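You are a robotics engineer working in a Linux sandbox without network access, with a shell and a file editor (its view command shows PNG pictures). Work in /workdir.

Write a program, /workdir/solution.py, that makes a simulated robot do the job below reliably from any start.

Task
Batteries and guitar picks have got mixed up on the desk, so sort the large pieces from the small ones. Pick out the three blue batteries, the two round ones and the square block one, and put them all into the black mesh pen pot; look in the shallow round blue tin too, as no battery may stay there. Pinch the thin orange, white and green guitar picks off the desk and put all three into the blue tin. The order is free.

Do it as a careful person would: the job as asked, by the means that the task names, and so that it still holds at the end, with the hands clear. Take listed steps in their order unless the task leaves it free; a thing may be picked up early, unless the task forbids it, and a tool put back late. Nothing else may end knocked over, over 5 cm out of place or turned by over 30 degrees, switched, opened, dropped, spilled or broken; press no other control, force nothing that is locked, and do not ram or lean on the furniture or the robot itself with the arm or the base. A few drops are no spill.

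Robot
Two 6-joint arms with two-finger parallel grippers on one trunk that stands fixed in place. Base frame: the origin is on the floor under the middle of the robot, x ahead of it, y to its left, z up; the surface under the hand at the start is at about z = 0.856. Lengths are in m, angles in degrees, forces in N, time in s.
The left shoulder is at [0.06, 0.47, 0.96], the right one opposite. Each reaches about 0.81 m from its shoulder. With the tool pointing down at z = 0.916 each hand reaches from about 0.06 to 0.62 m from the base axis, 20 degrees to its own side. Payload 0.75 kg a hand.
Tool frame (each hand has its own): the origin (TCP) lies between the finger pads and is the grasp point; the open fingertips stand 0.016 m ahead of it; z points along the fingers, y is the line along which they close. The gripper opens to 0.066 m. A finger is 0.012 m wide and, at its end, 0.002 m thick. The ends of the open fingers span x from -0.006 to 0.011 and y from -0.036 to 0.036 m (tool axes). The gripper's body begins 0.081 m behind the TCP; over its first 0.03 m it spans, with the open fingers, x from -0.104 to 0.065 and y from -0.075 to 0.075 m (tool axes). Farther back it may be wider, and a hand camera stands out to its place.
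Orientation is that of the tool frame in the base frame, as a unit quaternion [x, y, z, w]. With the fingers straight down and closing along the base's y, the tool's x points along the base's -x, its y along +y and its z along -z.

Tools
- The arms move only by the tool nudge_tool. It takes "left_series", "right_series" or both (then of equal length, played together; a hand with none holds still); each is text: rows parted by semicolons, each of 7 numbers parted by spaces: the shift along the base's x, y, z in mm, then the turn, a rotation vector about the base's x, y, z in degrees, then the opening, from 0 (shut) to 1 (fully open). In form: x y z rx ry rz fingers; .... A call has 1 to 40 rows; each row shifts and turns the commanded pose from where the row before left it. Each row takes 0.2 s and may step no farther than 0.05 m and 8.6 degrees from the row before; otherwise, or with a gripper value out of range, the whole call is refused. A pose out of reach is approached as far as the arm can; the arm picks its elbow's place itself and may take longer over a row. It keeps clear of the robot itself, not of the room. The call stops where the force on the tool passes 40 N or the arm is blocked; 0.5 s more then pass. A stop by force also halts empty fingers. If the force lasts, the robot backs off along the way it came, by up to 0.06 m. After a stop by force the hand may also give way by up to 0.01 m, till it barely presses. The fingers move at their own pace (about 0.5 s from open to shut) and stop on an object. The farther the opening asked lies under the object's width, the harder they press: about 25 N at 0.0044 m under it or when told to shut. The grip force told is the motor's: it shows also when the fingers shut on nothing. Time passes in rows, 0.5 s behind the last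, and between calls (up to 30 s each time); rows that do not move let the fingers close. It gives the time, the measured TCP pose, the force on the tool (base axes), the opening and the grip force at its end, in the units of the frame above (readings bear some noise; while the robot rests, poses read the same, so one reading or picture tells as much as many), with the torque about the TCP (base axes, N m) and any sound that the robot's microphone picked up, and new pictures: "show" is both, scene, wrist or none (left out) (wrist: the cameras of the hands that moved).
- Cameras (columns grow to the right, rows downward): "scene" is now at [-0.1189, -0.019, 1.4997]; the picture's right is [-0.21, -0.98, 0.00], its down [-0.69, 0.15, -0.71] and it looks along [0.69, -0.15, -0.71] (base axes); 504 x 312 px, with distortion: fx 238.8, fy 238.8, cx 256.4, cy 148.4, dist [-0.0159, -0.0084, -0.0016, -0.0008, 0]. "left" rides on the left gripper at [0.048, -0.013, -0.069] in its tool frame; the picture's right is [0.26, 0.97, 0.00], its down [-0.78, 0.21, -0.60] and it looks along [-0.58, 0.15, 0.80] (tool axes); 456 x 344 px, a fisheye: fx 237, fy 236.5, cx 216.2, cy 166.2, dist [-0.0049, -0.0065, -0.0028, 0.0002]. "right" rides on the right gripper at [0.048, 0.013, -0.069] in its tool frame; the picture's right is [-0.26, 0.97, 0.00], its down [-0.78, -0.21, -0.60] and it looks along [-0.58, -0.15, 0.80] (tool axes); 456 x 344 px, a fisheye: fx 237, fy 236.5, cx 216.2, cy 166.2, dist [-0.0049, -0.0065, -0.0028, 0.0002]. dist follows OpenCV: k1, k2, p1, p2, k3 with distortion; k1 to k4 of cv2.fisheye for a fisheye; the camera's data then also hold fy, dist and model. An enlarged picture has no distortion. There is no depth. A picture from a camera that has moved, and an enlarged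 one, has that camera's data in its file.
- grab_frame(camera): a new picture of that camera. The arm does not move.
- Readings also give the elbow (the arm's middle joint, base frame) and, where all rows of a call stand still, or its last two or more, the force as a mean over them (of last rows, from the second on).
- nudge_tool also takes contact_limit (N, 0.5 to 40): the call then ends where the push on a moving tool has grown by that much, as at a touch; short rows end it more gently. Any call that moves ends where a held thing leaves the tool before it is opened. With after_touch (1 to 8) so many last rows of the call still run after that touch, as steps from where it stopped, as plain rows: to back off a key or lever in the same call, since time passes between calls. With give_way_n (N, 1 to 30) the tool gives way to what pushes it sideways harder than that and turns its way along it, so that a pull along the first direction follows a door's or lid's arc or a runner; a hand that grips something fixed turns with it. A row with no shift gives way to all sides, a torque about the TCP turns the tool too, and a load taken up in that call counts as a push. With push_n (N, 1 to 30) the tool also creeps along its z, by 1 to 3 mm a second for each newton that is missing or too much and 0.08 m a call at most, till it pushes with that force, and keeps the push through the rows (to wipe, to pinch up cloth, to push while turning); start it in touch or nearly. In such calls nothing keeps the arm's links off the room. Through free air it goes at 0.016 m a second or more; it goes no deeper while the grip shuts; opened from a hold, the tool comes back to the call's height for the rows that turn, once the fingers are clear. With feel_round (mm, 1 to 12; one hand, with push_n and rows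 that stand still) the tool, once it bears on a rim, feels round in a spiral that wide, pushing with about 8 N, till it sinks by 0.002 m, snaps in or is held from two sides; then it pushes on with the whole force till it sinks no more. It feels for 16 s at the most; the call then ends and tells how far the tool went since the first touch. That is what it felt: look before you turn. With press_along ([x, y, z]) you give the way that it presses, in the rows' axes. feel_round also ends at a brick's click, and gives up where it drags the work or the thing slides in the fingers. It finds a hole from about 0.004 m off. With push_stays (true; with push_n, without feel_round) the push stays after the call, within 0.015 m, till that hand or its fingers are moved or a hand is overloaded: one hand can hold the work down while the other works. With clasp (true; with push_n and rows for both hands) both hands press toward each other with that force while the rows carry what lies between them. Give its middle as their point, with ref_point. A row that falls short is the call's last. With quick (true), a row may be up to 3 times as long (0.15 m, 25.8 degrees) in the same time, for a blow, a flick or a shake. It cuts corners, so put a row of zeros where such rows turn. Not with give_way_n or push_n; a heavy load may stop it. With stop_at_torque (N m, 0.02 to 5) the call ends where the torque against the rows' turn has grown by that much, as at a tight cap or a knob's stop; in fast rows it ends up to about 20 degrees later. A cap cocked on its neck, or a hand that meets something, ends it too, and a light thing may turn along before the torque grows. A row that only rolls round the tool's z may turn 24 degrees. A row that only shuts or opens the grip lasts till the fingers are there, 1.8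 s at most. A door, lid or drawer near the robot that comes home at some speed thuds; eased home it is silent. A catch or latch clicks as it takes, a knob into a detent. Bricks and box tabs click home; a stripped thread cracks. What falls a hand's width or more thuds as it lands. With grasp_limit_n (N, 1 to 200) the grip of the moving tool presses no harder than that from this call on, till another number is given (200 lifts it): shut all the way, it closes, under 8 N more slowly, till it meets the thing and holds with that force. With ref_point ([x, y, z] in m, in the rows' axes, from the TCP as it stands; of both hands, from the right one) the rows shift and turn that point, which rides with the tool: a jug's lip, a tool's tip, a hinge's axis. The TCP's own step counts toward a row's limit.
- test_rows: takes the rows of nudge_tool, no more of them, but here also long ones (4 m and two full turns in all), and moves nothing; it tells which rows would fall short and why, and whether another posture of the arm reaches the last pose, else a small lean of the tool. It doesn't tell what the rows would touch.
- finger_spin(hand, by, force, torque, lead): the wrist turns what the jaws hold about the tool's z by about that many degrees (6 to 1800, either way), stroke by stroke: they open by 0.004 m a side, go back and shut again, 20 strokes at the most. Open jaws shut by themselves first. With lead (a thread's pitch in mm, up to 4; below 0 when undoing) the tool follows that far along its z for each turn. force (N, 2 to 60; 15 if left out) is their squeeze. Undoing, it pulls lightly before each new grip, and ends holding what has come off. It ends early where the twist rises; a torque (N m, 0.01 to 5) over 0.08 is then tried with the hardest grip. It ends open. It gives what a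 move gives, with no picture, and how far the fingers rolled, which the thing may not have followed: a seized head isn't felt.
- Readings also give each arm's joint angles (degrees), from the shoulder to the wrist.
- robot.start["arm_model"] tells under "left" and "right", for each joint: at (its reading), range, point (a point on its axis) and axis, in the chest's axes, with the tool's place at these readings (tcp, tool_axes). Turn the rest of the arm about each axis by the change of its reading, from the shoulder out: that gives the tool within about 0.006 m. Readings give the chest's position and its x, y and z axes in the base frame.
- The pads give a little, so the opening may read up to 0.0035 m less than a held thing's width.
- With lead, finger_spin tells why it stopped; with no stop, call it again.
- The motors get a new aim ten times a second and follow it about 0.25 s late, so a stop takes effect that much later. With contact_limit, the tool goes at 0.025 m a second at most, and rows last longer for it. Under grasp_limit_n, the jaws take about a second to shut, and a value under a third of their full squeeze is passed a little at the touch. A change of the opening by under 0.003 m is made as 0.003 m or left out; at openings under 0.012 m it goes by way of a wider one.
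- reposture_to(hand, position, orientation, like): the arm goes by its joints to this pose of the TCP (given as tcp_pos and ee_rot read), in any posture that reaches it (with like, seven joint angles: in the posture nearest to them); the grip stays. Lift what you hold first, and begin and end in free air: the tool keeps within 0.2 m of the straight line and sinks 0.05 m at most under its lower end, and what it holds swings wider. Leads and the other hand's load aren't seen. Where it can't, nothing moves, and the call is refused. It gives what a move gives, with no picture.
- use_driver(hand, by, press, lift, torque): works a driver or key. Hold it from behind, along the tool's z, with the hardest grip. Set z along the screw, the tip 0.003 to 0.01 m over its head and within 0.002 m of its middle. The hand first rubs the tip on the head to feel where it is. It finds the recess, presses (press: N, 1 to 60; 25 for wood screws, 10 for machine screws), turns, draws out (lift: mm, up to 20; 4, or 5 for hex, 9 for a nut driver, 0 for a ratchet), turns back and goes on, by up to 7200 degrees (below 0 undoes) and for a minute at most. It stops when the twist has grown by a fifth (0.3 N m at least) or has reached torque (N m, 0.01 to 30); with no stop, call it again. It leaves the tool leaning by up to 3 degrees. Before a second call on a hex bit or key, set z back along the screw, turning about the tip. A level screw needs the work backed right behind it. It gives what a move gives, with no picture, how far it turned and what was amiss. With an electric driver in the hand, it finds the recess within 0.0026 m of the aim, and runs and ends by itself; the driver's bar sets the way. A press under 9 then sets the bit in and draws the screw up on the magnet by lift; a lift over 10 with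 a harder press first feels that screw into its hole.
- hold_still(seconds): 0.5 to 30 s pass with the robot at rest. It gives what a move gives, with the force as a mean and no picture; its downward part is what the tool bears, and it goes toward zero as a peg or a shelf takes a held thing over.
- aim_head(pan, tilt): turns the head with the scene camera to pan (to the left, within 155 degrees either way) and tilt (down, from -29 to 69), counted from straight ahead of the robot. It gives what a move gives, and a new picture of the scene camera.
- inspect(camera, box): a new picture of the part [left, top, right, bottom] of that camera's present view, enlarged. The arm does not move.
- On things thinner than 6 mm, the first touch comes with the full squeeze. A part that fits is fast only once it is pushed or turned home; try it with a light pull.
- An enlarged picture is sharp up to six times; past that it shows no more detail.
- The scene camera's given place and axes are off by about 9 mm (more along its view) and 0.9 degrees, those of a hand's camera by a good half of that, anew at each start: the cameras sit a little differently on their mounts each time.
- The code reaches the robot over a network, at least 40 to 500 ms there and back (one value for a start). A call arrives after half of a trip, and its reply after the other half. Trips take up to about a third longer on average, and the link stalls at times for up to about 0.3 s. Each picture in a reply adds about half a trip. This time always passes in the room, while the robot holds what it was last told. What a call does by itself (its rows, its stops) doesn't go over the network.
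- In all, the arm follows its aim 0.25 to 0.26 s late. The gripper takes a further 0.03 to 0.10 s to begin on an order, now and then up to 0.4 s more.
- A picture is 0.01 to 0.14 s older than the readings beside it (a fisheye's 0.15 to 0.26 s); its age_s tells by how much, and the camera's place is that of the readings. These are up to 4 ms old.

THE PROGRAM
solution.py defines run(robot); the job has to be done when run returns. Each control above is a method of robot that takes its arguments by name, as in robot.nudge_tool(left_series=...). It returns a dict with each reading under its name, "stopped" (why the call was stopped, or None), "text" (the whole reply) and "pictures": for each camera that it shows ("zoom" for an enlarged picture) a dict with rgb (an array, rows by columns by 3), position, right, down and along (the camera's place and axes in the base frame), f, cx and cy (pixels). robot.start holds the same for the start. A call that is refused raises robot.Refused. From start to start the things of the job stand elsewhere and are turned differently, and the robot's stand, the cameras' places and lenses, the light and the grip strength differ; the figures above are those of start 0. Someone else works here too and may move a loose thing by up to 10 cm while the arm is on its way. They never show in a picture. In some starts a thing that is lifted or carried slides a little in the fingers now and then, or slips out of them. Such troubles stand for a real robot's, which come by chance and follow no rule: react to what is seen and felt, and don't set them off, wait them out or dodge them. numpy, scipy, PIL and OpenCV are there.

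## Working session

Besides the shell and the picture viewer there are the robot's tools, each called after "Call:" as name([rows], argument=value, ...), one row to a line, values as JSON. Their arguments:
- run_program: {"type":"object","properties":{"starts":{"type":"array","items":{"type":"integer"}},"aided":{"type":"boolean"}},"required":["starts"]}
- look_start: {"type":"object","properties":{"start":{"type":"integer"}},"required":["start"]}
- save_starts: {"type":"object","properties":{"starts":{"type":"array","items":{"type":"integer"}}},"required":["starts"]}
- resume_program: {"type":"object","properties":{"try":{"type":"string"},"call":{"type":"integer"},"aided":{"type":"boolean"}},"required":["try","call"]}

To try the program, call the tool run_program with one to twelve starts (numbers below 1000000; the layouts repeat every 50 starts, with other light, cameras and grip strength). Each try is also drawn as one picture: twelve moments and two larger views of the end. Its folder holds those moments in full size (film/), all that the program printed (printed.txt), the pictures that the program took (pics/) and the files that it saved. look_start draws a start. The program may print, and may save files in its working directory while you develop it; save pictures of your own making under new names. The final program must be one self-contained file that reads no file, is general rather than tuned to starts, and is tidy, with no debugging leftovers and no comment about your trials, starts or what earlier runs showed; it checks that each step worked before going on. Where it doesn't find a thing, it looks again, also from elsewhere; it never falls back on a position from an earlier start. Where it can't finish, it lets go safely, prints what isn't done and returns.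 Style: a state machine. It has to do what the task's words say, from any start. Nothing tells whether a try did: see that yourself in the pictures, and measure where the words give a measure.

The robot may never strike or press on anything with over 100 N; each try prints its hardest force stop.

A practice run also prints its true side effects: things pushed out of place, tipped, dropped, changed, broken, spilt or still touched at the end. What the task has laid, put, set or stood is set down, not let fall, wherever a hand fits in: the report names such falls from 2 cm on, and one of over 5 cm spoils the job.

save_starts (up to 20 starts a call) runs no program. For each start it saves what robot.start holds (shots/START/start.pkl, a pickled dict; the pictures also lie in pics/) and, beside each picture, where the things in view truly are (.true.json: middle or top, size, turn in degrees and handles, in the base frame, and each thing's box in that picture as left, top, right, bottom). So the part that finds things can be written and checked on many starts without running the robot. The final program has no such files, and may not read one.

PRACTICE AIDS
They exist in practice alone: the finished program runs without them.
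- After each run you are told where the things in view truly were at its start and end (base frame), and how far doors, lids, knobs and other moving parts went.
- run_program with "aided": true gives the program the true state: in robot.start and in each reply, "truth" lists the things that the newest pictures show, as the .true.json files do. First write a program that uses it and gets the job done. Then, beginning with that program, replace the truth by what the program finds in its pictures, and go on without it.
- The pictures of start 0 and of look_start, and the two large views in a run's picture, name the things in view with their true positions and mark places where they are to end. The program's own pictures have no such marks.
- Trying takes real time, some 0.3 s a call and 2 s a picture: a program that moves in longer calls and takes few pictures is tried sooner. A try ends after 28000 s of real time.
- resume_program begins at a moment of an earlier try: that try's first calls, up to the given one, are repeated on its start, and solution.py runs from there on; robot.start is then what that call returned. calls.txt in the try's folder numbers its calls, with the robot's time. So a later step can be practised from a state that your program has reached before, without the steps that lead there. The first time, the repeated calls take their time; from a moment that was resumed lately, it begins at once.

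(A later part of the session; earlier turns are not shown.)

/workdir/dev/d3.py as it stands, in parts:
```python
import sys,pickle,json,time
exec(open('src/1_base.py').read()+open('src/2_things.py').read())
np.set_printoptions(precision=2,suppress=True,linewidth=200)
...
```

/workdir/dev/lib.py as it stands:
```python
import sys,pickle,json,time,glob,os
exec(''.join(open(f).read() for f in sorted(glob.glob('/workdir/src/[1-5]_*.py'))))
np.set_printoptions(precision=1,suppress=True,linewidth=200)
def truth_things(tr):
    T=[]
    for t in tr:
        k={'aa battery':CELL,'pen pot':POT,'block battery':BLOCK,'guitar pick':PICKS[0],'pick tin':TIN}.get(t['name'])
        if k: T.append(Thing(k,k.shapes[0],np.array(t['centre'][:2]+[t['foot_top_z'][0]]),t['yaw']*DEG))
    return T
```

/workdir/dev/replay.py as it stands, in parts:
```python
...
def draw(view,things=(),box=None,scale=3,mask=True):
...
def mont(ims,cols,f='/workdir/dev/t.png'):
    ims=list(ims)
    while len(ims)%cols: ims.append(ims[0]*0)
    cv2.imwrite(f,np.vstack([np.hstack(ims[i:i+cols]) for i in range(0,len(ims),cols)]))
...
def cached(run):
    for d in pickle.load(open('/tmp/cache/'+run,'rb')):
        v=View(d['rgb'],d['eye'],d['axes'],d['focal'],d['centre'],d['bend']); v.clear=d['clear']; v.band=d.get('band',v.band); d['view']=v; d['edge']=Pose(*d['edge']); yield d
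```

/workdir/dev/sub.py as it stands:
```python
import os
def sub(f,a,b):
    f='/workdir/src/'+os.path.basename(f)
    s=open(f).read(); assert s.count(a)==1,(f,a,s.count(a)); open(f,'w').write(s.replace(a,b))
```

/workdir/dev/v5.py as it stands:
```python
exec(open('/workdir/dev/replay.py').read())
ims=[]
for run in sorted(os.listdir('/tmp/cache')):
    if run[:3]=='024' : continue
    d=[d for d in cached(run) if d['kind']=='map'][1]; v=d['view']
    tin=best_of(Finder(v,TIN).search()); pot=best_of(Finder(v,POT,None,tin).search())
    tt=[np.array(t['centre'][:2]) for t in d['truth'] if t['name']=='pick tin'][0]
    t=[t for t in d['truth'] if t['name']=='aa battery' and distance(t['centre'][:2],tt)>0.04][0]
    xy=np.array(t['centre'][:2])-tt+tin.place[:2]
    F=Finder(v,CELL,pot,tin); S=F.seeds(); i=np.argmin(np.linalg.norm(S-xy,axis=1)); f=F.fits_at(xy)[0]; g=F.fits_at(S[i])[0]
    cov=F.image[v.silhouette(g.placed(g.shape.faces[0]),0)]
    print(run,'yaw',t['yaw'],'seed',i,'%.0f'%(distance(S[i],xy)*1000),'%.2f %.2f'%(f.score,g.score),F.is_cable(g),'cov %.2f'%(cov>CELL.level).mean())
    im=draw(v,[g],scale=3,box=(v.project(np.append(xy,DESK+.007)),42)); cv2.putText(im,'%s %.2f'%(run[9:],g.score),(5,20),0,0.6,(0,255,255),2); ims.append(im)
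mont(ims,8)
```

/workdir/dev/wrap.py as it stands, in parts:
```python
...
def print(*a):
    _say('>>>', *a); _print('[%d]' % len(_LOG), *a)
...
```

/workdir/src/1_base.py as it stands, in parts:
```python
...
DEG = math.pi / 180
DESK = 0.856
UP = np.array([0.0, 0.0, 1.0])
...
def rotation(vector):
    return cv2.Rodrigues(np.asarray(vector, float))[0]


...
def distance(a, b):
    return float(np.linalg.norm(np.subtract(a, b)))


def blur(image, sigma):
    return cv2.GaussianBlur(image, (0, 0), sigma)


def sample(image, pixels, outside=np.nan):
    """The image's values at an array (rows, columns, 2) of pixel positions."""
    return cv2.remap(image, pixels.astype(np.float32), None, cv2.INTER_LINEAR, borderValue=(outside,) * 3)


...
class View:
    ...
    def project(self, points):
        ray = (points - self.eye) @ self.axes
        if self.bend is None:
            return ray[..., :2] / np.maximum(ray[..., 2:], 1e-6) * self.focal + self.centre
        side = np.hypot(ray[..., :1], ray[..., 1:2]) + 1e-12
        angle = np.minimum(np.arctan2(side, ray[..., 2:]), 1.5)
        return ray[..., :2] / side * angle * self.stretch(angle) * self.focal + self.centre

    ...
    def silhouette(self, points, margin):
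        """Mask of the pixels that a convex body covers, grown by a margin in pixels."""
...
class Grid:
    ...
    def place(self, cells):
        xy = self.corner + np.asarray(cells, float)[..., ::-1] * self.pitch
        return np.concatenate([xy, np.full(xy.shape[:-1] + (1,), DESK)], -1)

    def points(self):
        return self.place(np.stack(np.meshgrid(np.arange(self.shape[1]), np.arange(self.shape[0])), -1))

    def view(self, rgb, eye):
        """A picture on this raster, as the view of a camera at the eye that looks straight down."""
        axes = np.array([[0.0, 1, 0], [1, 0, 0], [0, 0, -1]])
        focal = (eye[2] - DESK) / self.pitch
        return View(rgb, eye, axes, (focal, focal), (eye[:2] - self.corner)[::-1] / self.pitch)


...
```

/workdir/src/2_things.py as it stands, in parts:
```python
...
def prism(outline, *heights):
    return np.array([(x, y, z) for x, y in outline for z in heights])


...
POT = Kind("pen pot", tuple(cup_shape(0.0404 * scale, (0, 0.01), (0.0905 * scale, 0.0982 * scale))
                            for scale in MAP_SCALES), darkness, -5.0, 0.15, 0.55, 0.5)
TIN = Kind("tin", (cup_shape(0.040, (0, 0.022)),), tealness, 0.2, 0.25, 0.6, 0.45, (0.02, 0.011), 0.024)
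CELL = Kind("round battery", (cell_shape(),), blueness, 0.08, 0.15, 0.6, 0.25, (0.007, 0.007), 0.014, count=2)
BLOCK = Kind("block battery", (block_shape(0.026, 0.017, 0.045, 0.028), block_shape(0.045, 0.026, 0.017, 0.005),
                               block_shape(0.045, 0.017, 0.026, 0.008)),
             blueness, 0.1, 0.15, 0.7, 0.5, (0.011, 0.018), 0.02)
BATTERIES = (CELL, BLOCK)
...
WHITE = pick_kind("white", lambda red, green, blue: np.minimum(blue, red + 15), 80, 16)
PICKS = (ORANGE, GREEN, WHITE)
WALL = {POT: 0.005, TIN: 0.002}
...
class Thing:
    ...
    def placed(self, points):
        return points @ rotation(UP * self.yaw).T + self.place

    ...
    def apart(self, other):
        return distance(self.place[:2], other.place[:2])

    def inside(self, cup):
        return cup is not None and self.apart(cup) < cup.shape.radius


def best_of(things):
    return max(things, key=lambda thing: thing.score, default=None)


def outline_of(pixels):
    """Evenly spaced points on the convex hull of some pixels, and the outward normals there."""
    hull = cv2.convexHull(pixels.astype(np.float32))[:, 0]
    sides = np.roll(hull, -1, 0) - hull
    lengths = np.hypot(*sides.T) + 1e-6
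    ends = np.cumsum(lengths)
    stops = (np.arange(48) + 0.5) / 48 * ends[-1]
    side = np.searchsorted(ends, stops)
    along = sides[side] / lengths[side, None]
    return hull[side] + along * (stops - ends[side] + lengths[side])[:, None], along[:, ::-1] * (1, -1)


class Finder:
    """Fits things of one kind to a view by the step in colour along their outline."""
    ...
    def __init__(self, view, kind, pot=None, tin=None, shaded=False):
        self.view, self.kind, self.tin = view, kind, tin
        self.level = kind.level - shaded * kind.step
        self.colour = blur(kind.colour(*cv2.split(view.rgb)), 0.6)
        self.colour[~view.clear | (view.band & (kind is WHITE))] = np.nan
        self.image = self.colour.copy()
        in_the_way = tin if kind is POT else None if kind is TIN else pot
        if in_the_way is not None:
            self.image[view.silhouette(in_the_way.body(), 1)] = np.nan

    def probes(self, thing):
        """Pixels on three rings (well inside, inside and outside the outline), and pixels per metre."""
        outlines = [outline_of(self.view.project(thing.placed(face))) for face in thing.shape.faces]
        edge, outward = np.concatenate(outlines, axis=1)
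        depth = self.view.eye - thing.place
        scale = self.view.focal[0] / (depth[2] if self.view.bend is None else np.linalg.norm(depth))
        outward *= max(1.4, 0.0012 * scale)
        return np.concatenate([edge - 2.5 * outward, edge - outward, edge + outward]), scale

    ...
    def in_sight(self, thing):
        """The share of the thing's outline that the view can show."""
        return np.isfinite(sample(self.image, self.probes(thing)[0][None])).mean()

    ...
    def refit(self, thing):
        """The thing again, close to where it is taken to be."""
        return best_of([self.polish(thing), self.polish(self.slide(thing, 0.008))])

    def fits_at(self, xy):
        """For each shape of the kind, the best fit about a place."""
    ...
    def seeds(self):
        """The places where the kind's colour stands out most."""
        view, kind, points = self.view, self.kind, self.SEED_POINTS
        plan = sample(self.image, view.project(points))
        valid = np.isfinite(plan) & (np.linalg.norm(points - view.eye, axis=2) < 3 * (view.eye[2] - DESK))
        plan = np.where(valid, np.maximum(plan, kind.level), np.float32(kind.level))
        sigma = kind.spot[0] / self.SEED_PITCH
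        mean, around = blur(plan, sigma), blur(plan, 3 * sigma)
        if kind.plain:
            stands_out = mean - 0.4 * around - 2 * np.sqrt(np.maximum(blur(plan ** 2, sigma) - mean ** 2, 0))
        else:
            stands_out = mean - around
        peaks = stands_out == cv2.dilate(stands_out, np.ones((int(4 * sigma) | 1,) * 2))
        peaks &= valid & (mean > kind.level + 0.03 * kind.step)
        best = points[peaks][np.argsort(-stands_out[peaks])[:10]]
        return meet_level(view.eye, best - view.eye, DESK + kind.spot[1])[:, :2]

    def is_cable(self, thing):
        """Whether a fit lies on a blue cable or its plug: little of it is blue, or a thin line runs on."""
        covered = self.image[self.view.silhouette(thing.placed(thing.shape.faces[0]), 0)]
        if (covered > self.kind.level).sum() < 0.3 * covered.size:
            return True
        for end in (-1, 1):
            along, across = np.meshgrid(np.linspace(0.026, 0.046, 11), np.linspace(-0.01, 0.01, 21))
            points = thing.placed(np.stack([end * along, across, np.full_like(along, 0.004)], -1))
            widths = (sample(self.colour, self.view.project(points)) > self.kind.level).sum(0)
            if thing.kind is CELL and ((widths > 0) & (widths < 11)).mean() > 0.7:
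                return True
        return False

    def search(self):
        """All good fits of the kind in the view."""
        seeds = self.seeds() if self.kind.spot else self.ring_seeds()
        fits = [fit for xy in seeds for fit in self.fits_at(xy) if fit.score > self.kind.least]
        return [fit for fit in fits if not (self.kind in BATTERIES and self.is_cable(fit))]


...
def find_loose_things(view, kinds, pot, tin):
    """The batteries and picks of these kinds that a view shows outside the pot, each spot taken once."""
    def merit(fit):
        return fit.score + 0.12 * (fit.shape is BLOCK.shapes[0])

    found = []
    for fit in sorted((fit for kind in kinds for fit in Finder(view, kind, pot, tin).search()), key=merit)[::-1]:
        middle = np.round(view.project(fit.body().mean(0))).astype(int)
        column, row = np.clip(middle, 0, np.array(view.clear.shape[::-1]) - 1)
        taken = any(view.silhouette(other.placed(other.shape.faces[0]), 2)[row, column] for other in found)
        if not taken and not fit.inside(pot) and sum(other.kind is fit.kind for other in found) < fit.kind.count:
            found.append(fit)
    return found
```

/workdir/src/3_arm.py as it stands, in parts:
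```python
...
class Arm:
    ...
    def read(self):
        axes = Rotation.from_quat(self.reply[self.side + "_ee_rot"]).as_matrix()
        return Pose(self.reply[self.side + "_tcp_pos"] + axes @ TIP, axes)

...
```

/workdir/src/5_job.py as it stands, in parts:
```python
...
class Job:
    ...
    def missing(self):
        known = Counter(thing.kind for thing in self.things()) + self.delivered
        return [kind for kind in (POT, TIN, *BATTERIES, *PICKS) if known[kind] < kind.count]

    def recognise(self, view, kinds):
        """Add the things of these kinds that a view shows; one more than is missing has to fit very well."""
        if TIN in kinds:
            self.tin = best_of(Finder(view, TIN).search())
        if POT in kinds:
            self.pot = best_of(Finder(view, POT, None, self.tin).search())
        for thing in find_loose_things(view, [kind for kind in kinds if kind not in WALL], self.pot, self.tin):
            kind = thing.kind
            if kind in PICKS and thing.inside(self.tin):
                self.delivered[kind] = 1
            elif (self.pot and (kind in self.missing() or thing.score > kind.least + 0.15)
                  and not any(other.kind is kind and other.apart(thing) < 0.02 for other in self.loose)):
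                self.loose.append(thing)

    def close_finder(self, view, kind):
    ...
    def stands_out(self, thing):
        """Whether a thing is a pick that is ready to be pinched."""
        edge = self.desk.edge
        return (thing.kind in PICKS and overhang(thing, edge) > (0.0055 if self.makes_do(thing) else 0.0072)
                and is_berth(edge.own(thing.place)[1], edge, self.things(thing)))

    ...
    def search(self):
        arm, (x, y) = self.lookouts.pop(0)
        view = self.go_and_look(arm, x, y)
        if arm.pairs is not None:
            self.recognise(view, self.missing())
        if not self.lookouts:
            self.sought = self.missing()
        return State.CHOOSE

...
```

View /workdir/dev/t.png

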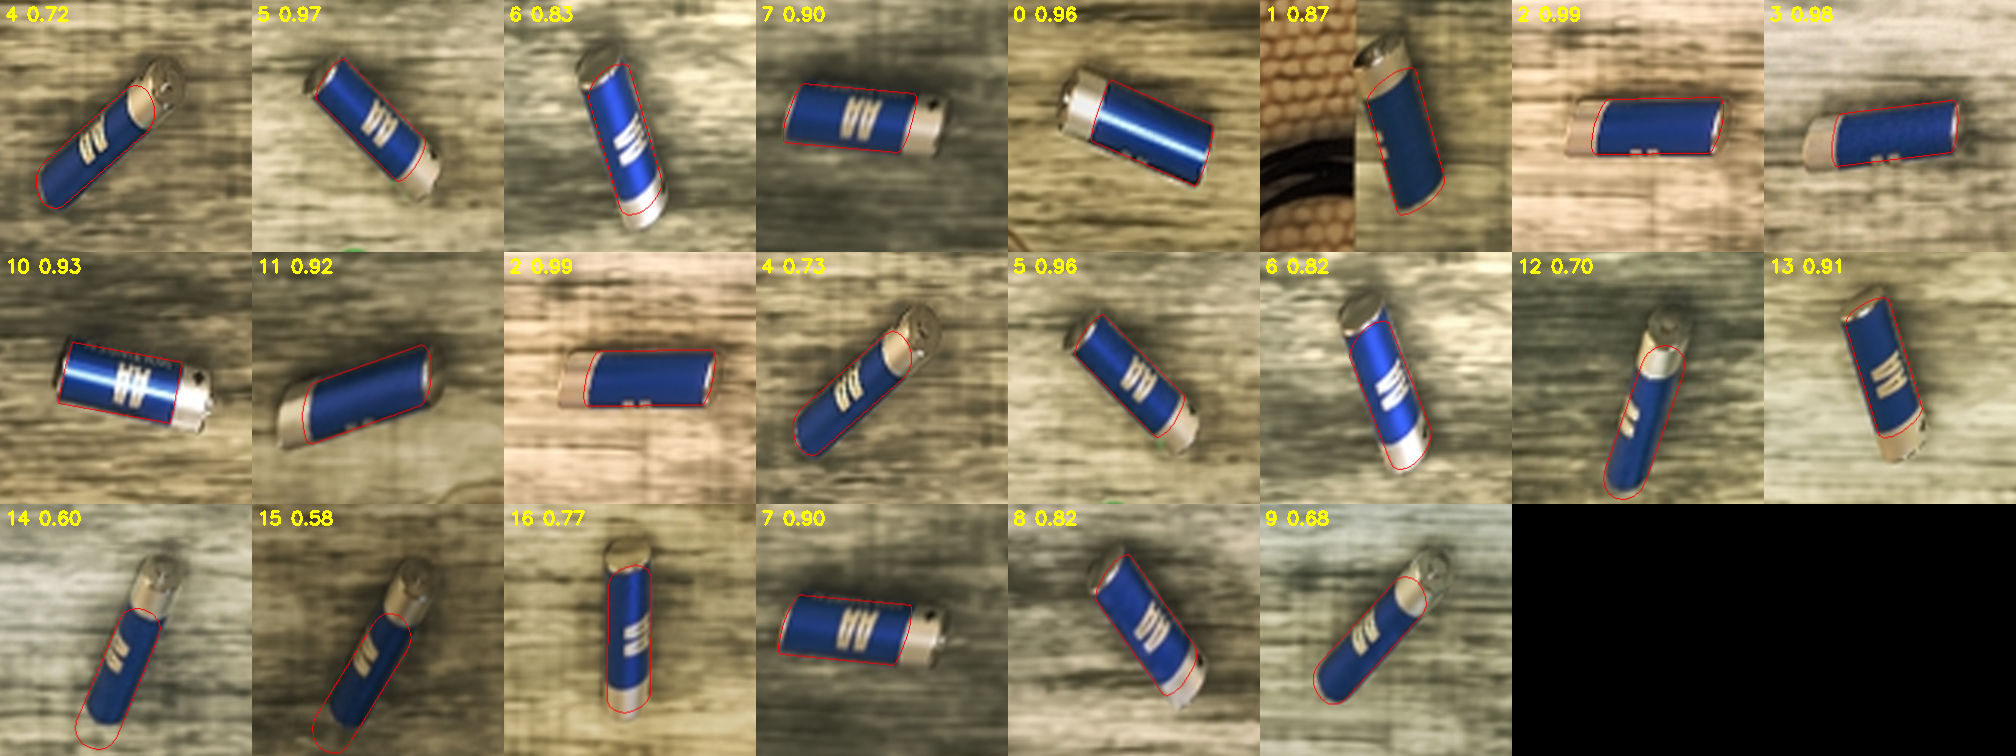

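```bash
cd /workdir && python - <<'EOF'
import sys; sys.path.insert(0,'dev')
from sub import sub
f='2_things.py'
sub(f,'''def outline_of(pixels):
    """Evenly spaced points on the convex hull of some pixels, and the outward normals there."""
    hull = cv2.convexHull(pixels.astype(np.float32))[:, 0]
    sides = np.roll(hull, -1, 0) - hull
''','''def outline_of(corners):
    """Evenly spaced points round a polygon of pixels, and the outward normals there."""
    sides = np.roll(corners, -1, 0) - corners
''')
sub(f,'return hull[side] + along','return corners[side] + along')
sub(f,'''    def probes(self, thing):
        """Pixels on three rings (well inside, inside and outside the outline), and pixels per metre."""
        outlines = [outline_of(self.view.project(thing.placed(face))) for face in thing.shape.faces]
        edge, outward = np.concatenate(outlines, axis=1)
''','''    def corners(self, thing, face):
        """The polygon that a face of a thing fills in the view; a round battery's sleeve has no ends to it."""
        if thing.kind is not CELL:
            return cv2.convexHull(self.view.project(thing.placed(face)).astype(np.float32))[:, 0]
        end, radius, _ = face.max(0)
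        _, y, z = (self.view.eye - thing.place) @ rotation(UP * thing.yaw)
        angles = math.atan2(z - radius, y) + np.linspace(-90, 90, 9) * DEG
        arc = radius * np.stack([np.cos(angles), 1 + np.sin(angles)], 1)
        sleeve = np.concatenate([prism(arc, end), prism(arc[::-1], -end)])[::-1, [2, 0, 1]]
        return self.view.project(thing.placed(sleeve))

    def probes(self, thing):
        """Pixels on three rings (well inside, inside and outside the outline), and pixels per metre."""
        edge, outward = np.concatenate([outline_of(self.corners(thing, face)) for face in thing.shape.faces], axis=1)
''')
sub(f,'best = points[peaks][np.argsort(-stands_out[peaks])[:10]]','best = points[peaks][np.argsort(-stands_out[peaks])[:16]]')
EOF
sed -i 's/    im=draw(v,\[g\],scale=3,box=(v.project(np.append(xy,DESK+.007)),42));/    im=draw(v,[],scale=3); cv2.polylines(im,[np.round((F.corners(g,g.shape.faces[0])+.5)*3-.5).astype(np.int32)],True,(0,0,255),1); im=cv2.getRectSubPix(im,(252,252),tuple(3*v.project(np.append(xy,DESK+.007))));/' dev/v5.py; python dev/v5.py
```

```text
009_start4 yaw -47.0 seed 6 25 0.18 0.24 True cov 0.20
009_start5 yaw -136.0 seed 1 13 0.23 0.20 True cov 0.04
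009_start6 yaw -162.0 seed 1 9 0.21 0.20 True cov 0.01
009_start7 yaw -97.0 seed 6 3 0.20 0.13 True cov 0.26
023_start0 yaw 68.0 seed 1 4 0.24 0.18 False cov 0.34
023_start1 yaw 18.0 seed 5 9 0.21 0.22 True cov 0.20
023_start2 yaw 91.0 seed 1 10 0.25 0.22 False cov 0.32
023_start3 yaw 97.0 seed 1 6 0.25 0.21 False cov 0.31
025_start10 yaw -104.0 seed 3 13 0.12 0.13 True cov 0.22
025_start11 yaw 106.0 seed 3 4 0.18 0.18 False cov 0.34
025_start2 yaw 91.0 seed 1 10 0.25 0.25 True cov 0.05
025_start4 yaw -47.0 seed 3 25 0.22 0.24 True cov 0.19
025_start5 yaw -136.0 seed 1 11 0.24 0.24 True cov 0.00
025_start6 yaw -162.0 seed 1 10 0.22 0.19 True cov 0.04
026_start12 yaw -17.0 seed 4 24 0.24 0.24 True cov 0.15
026_start13 yaw -162.0 seed 3 14 0.14 0.18 True cov 0.00
026_start14 yaw -23.0 seed 5 20 0.26 0.26 True cov 0.18
026_start15 yaw -29.0 seed 5 23 0.19 0.19 True cov 0.14
026_start16 yaw 180.0 seed 1 10 0.22 0.23 True cov 0.00
026_start7 yaw -97.0 seed 7 3 0.15 0.15 True cov 0.29
026_start8 yaw -144.0 seed 2 10 0.22 0.22 True cov 0.04
026_start9 yaw -42.0 seed 4 17 0.25 0.27 True cov 0.17
```

```bash
cd /workdir && sed -i 's/prism(arc\[::-1\], -end)\])\[::-1, \[2, 0, 1\]\]/prism(arc[::-1], -end)])[:, [2, 0, 1]]/' src/2_things.py && python dev/v5.py
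```

```text
009_start4 yaw -47.0 seed 6 25 0.82 0.82 False cov 0.56
009_start5 yaw -136.0 seed 1 13 0.97 0.97 False cov 0.64
009_start6 yaw -162.0 seed 1 9 0.92 0.92 False cov 0.66
009_start7 yaw -97.0 seed 6 3 0.89 0.89 False cov 0.62
023_start0 yaw 68.0 seed 1 4 0.96 0.96 False cov 0.74
023_start1 yaw 18.0 seed 5 9 0.93 0.93 False cov 0.60
023_start2 yaw 91.0 seed 1 10 0.99 0.99 False cov 0.79
023_start3 yaw 97.0 seed 1 6 0.98 0.98 False cov 0.83
025_start10 yaw -104.0 seed 3 13 0.93 0.93 False cov 0.60
025_start11 yaw 106.0 seed 3 4 0.94 0.94 False cov 0.75
025_start2 yaw 91.0 seed 1 10 0.99 0.99 False cov 0.78
025_start4 yaw -47.0 seed 3 25 0.82 0.82 False cov 0.57
025_start5 yaw -136.0 seed 1 11 0.96 0.96 False cov 0.61
025_start6 yaw -162.0 seed 1 10 0.93 0.94 False cov 0.65
026_start12 yaw -17.0 seed 4 24 0.75 0.75 False cov 0.52
026_start13 yaw -162.0 seed 3 14 0.92 0.92 False cov 0.55
026_start14 yaw -23.0 seed 5 20 0.76 0.76 False cov 0.56
026_start15 yaw -29.0 seed 5 23 0.73 0.74 False cov 0.46
026_start16 yaw 180.0 seed 1 10 0.87 0.87 False cov 0.59
026_start7 yaw -97.0 seed 7 3 0.89 0.89 False cov 0.61
026_start8 yaw -144.0 seed 2 10 0.93 0.93 False cov 0.62
026_start9 yaw -42.0 seed 4 17 0.78 0.78 False cov 0.57
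```

View /workdir/dev/t.png

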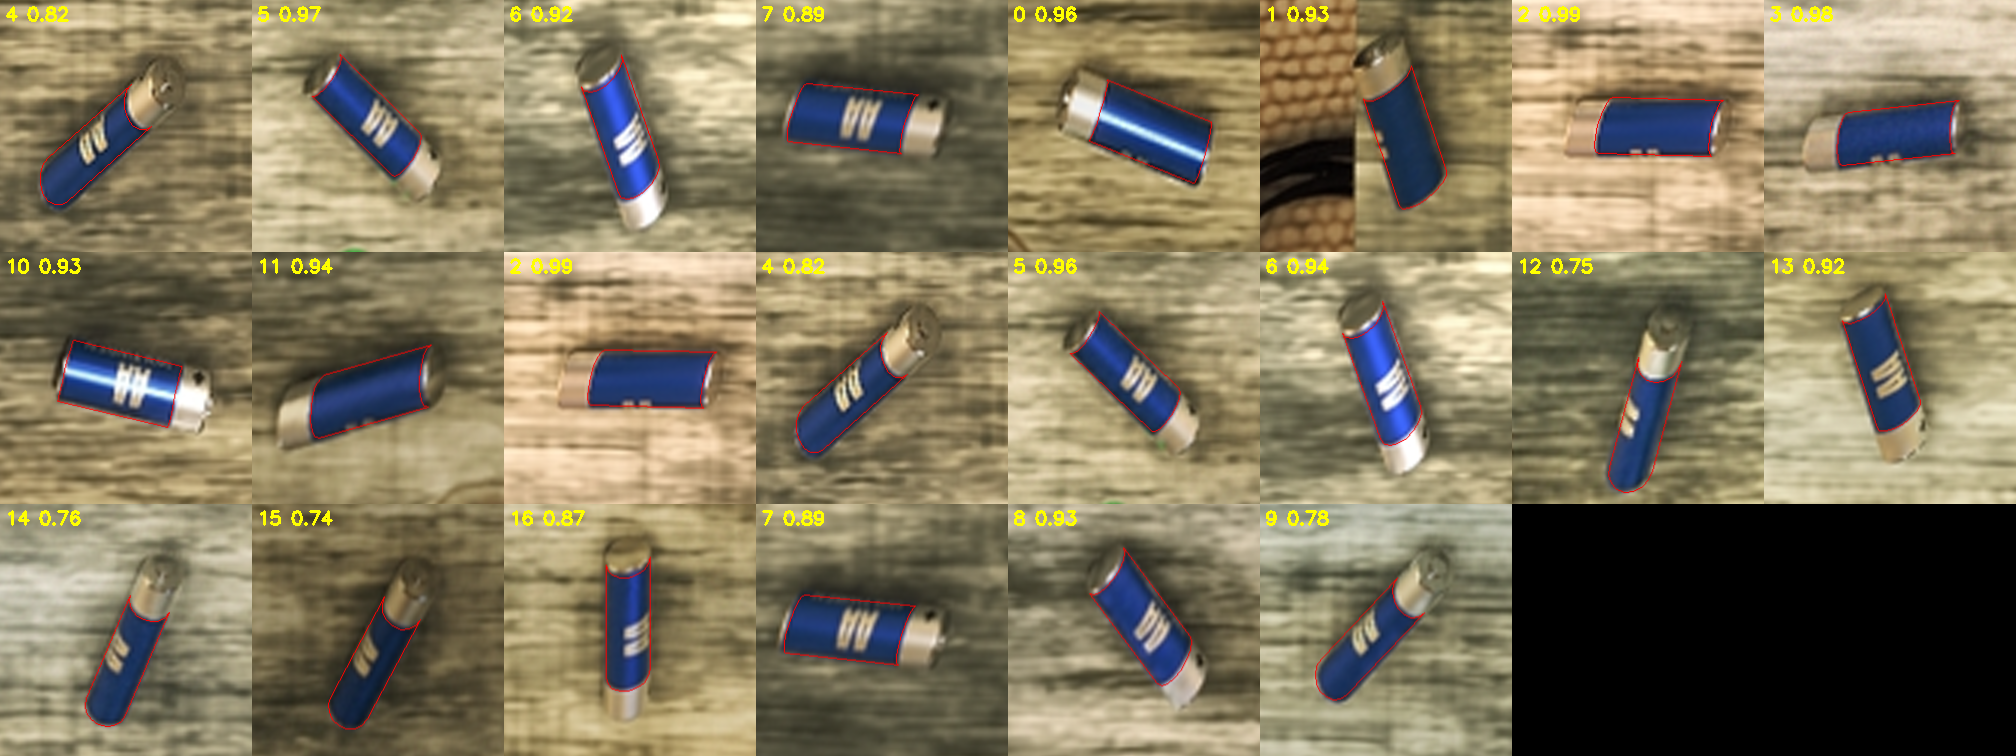

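```bash
cd /workdir && python - <<'EOF'
import sys; sys.path.insert(0,'dev')
from sub import sub
f='2_things.py'
sub(f,'(0.007, 0.007), 0.014, count=2)','(0.007, 0.007), 0.016, count=2)')
f='5_job.py'
sub(f,'''            elif (self.pot and (kind in self.missing() or thing.score > kind.least + 0.15)
                  and not any(other.kind is kind and other.apart(thing) < 0.02 for other in self.loose)):
                self.loose.append(thing)
''','''            elif self.pot and (kind in self.missing() or thing.score > kind.least + 0.15):
                self.loose += [thing] * all(other.apart(thing) > 0.03 for other in known)
''')
sub(f,'''        for thing in find_loose_things(view, [kind for kind in kinds if kind not in WALL], self.pot, self.tin):
''','''        known = list(self.loose)
        for thing in find_loose_things(view, [kind for kind in kinds if kind not in WALL], self.pot, self.tin):
''')
sub(f,'''            self.recognise(view, self.missing())''','''            self.recognise(view, {*self.missing(), *BATTERIES})''')
EOF
cat > dev/r9.py <<'EOF'
exec(open('/workdir/dev/replay.py').read())
# phantoms of batteries in maps (first and last) and search-like hand views
W={CELL:[],BLOCK:[]};X=[]
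for run in sorted(os.listdir('/tmp/cache'))[int(sys.argv[1])::2]:
    if run[:3]=='024' : continue
    D=list(cached(run)); M=[d for d in D if d['kind']=='map']
    H=[d for d in D if d['kind']!='map' and d['fix'] and d['view'].eye[2]>DESK+0.19 and d['call']>M[1]['call']][::3]
    v=M[1]['view']; tin=best_of(Finder(v,TIN).search()); pot=best_of(Finder(v,POT,None,tin).search())
    B=find_loose_things(v,BATTERIES,pot,tin)
    for d in [M[1],M[-1]]+H:
        v=d['view']
        for K in BATTERIES:
            F=Finder(v,K,pot,tin)
            for f in F.search():
                if f.inside(pot): continue
                near=[b for b in B if b.apart(f)<0.05]
                if not near: W[K].append((round(f.score,2),run[4:],d['call'],d['kind'],(f.place[:2]*1000).round().tolist()))
                elif near[0].kind is not K and d['kind']=='map': X.append((K.name[:5],round(f.score,2),round(near[0].score,2)))
for K in W: print(K.name,len(W[K]),sorted(W[K])[::-1][:8])
print(sorted(X,key=lambda x:x[2]-x[1])[:6])
EOF
python dev/r9.py 0 > /tmp/o1 & python dev/r9.py 1; wait; cat /tmp/o1
```

```text
round battery 20 [(0.96, 'start3', 115, 'right', [603.0, -10.0]), (0.89, 'start3', 24, 'left', [759.0, -58.0]), (0.87, 'start12', 52, 'right', [680.0, 57.0]), (0.81, 'start5', 145, 'right', [701.0, 26.0]), (0.81, 'start10', 73, 'left', [675.0, 93.0]), (0.78, 'start2', 70, 'left', [671.0, 43.0]), (0.78, 'start16', 52, 'right', [719.0, -32.0]), (0.77, 'start14', 71, 'left', [706.0, -10.0])]
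block battery 10 [(0.83, 'start5', 51, 'right', [689.0, 116.0]), (0.8, 'start14', 71, 'left', [717.0, 2.0]), (0.78, 'start5', 51, 'right', [675.0, 111.0]), (0.78, 'start14', 71, 'left', [742.0, 30.0]), (0.76, 'start16', 70, 'left', [671.0, -64.0]), (0.75, 'start5', 68, 'left', [658.0, 72.0]), (0.74, 'start8', 66, 'left', [676.0, -40.0]), (0.73, 'start16', 70, 'left', [659.0, -55.0])]
[('round', 0.68, 0.95), ('round', 0.63, 0.97), ('round', 0.65, 0.99), ('round', 0.6, 0.97), ('round', 0.6, 0.99)]
round battery 19 [(0.95, 'start6', 142, 'right', [618.0, 23.0]), (0.87, 'start15', 97, 'right', [616.0, -23.0]), (0.85, 'start7', 46, 'left', [630.0, -41.0]), (0.81, 'start4', 81, 'left', [636.0, 169.0]), (0.79, 'start4', 175, 'right', [622.0, -84.0]), (0.77, 'start11', 72, 'left', [676.0, -42.0]), (0.76, 'start11', 154, 'left', [637.0, -42.0]), (0.76, 'start11', 72, 'left', [655.0, -58.0])]
block battery 8 [(0.85, 'start9', 72, 'left', [653.0, -55.0]), (0.83, 'start13', 68, 'left', [714.0, -1.0]), (0.82, 'start13', 68, 'left', [709.0, 1.0]), (0.81, 'start9', 72, 'left', [647.0, -55.0]), (0.78, 'start7', 86, 'left', [636.0, -57.0]), (0.73, 'start4', 52, 'right', [657.0, 145.0]), (0.72, 'start7', 46, 'left', [640.0, -49.0]), (0.71, 'start9', 72, 'left', [630.0, -57.0])]
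[('round', 0.81, 0.72), ('round', 0.81, 0.72), ('round', 0.82, 0.94), ('round', 0.71, 0.91), ('round', 0.73, 0.95), ('round', 0.72, 0.96)]
```

```bash
cd /workdir && cat > dev/v6.py <<'EOF'
exec(open('/workdir/dev/replay.py').read())
ims=[]
for run,call,xy in [('023_start3',115,(603,-10)),('023_start3',24,(759,-58)),('025_start6',142,(618,23)),('026_start15',97,(616,-23)),('026_start7',46,(630,-41)),('025_start11',154,(637,-42)),('025_start4',175,(622,-84)),('026_start7',86,(636,-57))]:
    D=list(cached(run)); d=[d for d in D if d['call']==call][0]; v=d['view']
    F=Finder(v,CELL); f=F.fits_at(np.array(xy)/1000)[0]
    im=draw(v,[],scale=4); cv2.polylines(im,[np.round((F.corners(f,f.shape.faces[0])+.5)*4-.5).astype(np.int32)],True,(0,0,255),1); im=cv2.getRectSubPix(im,(400,400),tuple(4*v.project(f.place)))
    cv2.putText(im,'%s %d %.2f h%.0f d%.0f'%(run[9:],call,f.score,(v.eye[2]-DESK)*1000,distance(v.eye,f.place)*1000),(5,20),0,0.6,(0,255,255),2); ims.append(im)
mont(ims,4)
EOF
python dev/v6.py
```

```text
(no output)
```

View /workdir/dev/t.png

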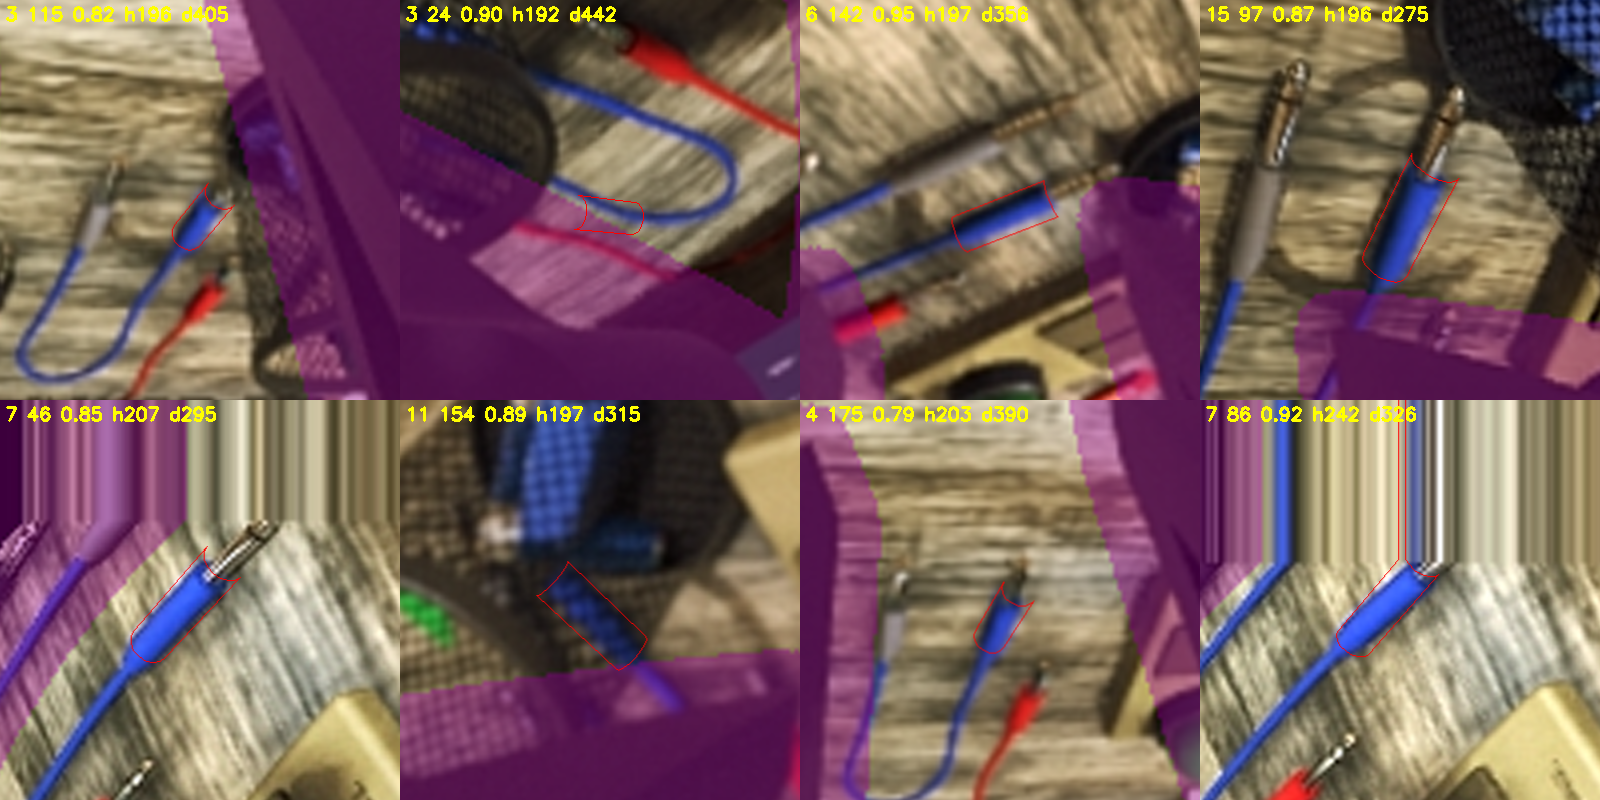

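```bash
cd /workdir && python - <<'EOF'
import sys; sys.path.insert(0,'dev')
from sub import sub
f='2_things.py'
sub(f,'''        self.colour = blur(kind.colour(*cv2.split(view.rgb)), 0.6)
        self.colour[~view.clear | (view.band & (kind is WHITE))] = np.nan
        self.image = self.colour.copy()
''','''        self.colour = blur(kind.colour(*cv2.split(view.rgb)), 0.6)
        self.image = np.where(view.clear & ~(view.band & (kind is WHITE)), self.colour, np.float32("nan"))
''')
sub(f,'''        """Whether a fit lies on a blue cable or its plug: little of it is blue, or a thin line runs on."""
        covered = self.image[self.view.silhouette(thing.placed(thing.shape.faces[0]), 0)]
        if (covered > self.kind.level).sum() < 0.3 * covered.size:
            return True
        for end in (-1, 1):
            along, across = np.meshgrid(np.linspace(0.026, 0.046, 11), np.linspace(-0.01, 0.01, 21))
            points = thing.placed(np.stack([end * along, across, np.full_like(along, 0.004)], -1))
            widths = (sample(self.colour, self.view.project(points)) > self.kind.level).sum(0)
            if thing.kind is CELL and ((widths > 0) & (widths < 11)).mean() > 0.7:
                return True
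        return False
''','''        """Whether a fit lies on a blue cable or its plug: little of it is blue, or a thinner line runs on."""
        covered = self.image[self.view.silhouette(thing.placed(thing.shape.faces[0]), 0)]
        if (covered > self.kind.level).sum() < 0.3 * covered.size:
            return True
        along, across = np.meshgrid(np.linspace(-0.04, 0.04, 41), np.linspace(-0.014, 0.014, 29))
        points = thing.placed(np.stack([along, across, np.full_like(along, 0.005)], -1))
        amounts = np.maximum(sample(self.colour, self.view.project(points), 0), 0).sum(0)
        shares = amounts / (np.percentile(amounts[13:28], 75) + 1e-6)
        thin = (shares > 0.04) & (shares < 0.7)
        return thing.kind is CELL and (thin[:6].all() or thin[-6:].all())
''')
sub(f,'''    """The batteries and picks of these kinds that a view shows outside the pot, each spot taken once."""
''','''    """The batteries and picks of these kinds that a view shows outside the pot; each spot goes to what fits best."""
''')
sub(f,'''    found = []
    for fit in sorted((fit for kind in kinds for fit in Finder(view, kind, pot, tin).search()), key=merit)[::-1]:
''','''    rivals = [*BATTERIES, *(kind for kind in kinds if kind in PICKS)]
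    found = []
    for fit in sorted((fit for kind in rivals for fit in Finder(view, kind, pot, tin).search()), key=merit)[::-1]:
''')
sub(f,'''            found.append(fit)
    return found''','''            found.append(fit)
    return [thing for thing in found if thing.kind in kinds]''')
f='5_job.py'
sub(f,'''{*self.missing(), *BATTERIES}''','''self.missing()''')
sub(f,'''find_loose_things(view, [kind for kind in kinds if kind not in WALL], self.pot, self.tin)''','''find_loose_things(view, kinds, self.pot, self.tin)''')
EOF
cat > dev/r9.py <<'EOF'
exec(open('/workdir/dev/replay.py').read())
# is_cable on true round batteries and on the plug, in maps and high hand views with an empty hand
R=[];P=[]
for run in sorted(os.listdir('/tmp/cache'))[int(sys.argv[1])::2]:
    if run[:3]=='024' : continue
    D=list(cached(run)); M=[d for d in D if d['kind']=='map']
    v=M[1]['view']; tin=best_of(Finder(v,TIN).search()); pot=best_of(Finder(v,POT,None,tin).search())
    B=find_loose_things(v,(CELL,),pot,tin)
    tt=[np.array(t['centre'][:2]) for t in M[1]['truth'] if t['name']=='pick tin'][0]
    plug=tin.place[:2]+(0.2,-0.025)
    for d in D:
        v=d['view']
        if d['call']<M[1]['call'] or d['kind']!='map' and not (d['fix'] and v.eye[2]>DESK+0.17): continue
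        F=Finder(v,CELL,pot,tin)
        for b in B:
            if F.in_sight(b)>0.8:
                f=F.refit(b)
                if f.score>0.6 and f.apart(b)<0.006 and abs(f.yaw-b.yaw)<0.15: R.append((F.is_cable(f),d['kind']=='map',run[4:],d['call'],round(f.score,2),b.inside(tin)))
        if distance(v.eye[:2],plug)<0.5 or d['kind']=='map':
            f=F.fits_at(plug)[0]
            if f.score>0.6: P.append((F.is_cable(f),d['kind']=='map',run[4:],d['call'],round(f.score,2),round(F.in_sight(f),2),round(distance(v.eye,f.place)*1000)))
print('true',len(R),'rejected',[r for r in R if r[0]])
print('plug',len(P),'maps',sum(p[1] for p in P),'accepted',[p[1:] for p in P if not p[0]])
EOF
python dev/r9.py 0 > /tmp/o1 & python dev/r9.py 1; wait; cat /tmp/o1
```

```text
true 46 rejected [(np.True_, False, 'start3', 24, 0.7, True), (np.True_, False, 'start10', 24, 0.71, True), (np.True_, False, 'start2', 24, 0.77, True), (np.True_, False, 'start5', 24, 0.76, True), (np.True_, False, 'start12', 24, 0.78, True), (np.True_, False, 'start14', 24, 0.76, True), (np.True_, False, 'start16', 24, 0.78, True), (np.True_, False, 'start8', 24, 0.76, True)]
plug 26 maps 2 accepted [(True, 'start7', 0, 0.74, np.float64(1.0), 983), (True, 'start7', 0, 0.74, np.float64(1.0), 983), (False, 'start3', 115, 0.95, np.float64(0.76), 411), (False, 'start10', 80, 0.95, np.float64(0.66), 395), (False, 'start2', 60, 0.98, np.float64(0.72), 380), (False, 'start5', 68, 0.79, np.float64(0.46), 313), (False, 'start14', 148, 0.86, np.float64(0.54), 292)]
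true 58 rejected [(np.True_, False, 'start0', 24, 0.69, True), (True, False, 'start2', 24, 0.82, False), (np.True_, False, 'start2', 24, 0.74, True), (np.True_, False, 'start11', 24, 0.7, True), (np.True_, False, 'start6', 26, 0.76, True), (np.True_, False, 'start13', 24, 0.76, True), (np.True_, False, 'start15', 25, 0.74, True), (np.True_, False, 'start7', 36, 0.78, True), (np.True_, False, 'start9', 24, 0.76, True)]
plug 57 maps 10 accepted [(True, 'start4', 0, 0.74, np.float64(1.0), 977), (True, 'start4', 0, 0.74, np.float64(1.0), 977), (False, 'start11', 154, 0.78, np.float64(0.47), 320), (False, 'start11', 159, 0.88, np.float64(0.86), 264), (True, 'start4', 25, 0.74, np.float64(1.0), 983), (True, 'start4', 71, 0.74, np.float64(1.0), 983), (True, 'start4', 142, 0.74, np.float64(1.0), 982), (False, 'start4', 162, 0.83, np.float64(0.78), 277), (True, 'start4', 174, 0.74, np.float64(1.0), 982), (False, 'start4', 175, 0.79, np.float64(1.0), 389), (True, 'start4', 208, 0.74, np.float64(1.0), 983), (False, 'start13', 106, 0.86, np.float64(1.0), 378), (False, 'start15', 33, 0.63, np.float64(0.54), 318), (False, 'start15', 69, 0.79, np.float64(0.4), 338), (True, 'start7', 23, 0.74, np.float64(1.0), 984), (False, 'start7', 24, 0.77, np.float64(1.0), 329), (True, 'start7', 35, 0.75, np.float64(1.0), 984), (False, 'start7', 46, 0.85, np.float64(1.0), 295), (False, 'start7', 88, 0.81, np.float64(1.0), 472), (False, 'start7', 127, 0.78, np.float64(1.0), 424), (True, 'start7', 202, 0.74, np.float64(1.0), 984), (False, 'start9', 79, 0.96, np.float64(0.73), 439), (False, 'start9', 153, 0.96, np.float64(0.62), 410)]
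```

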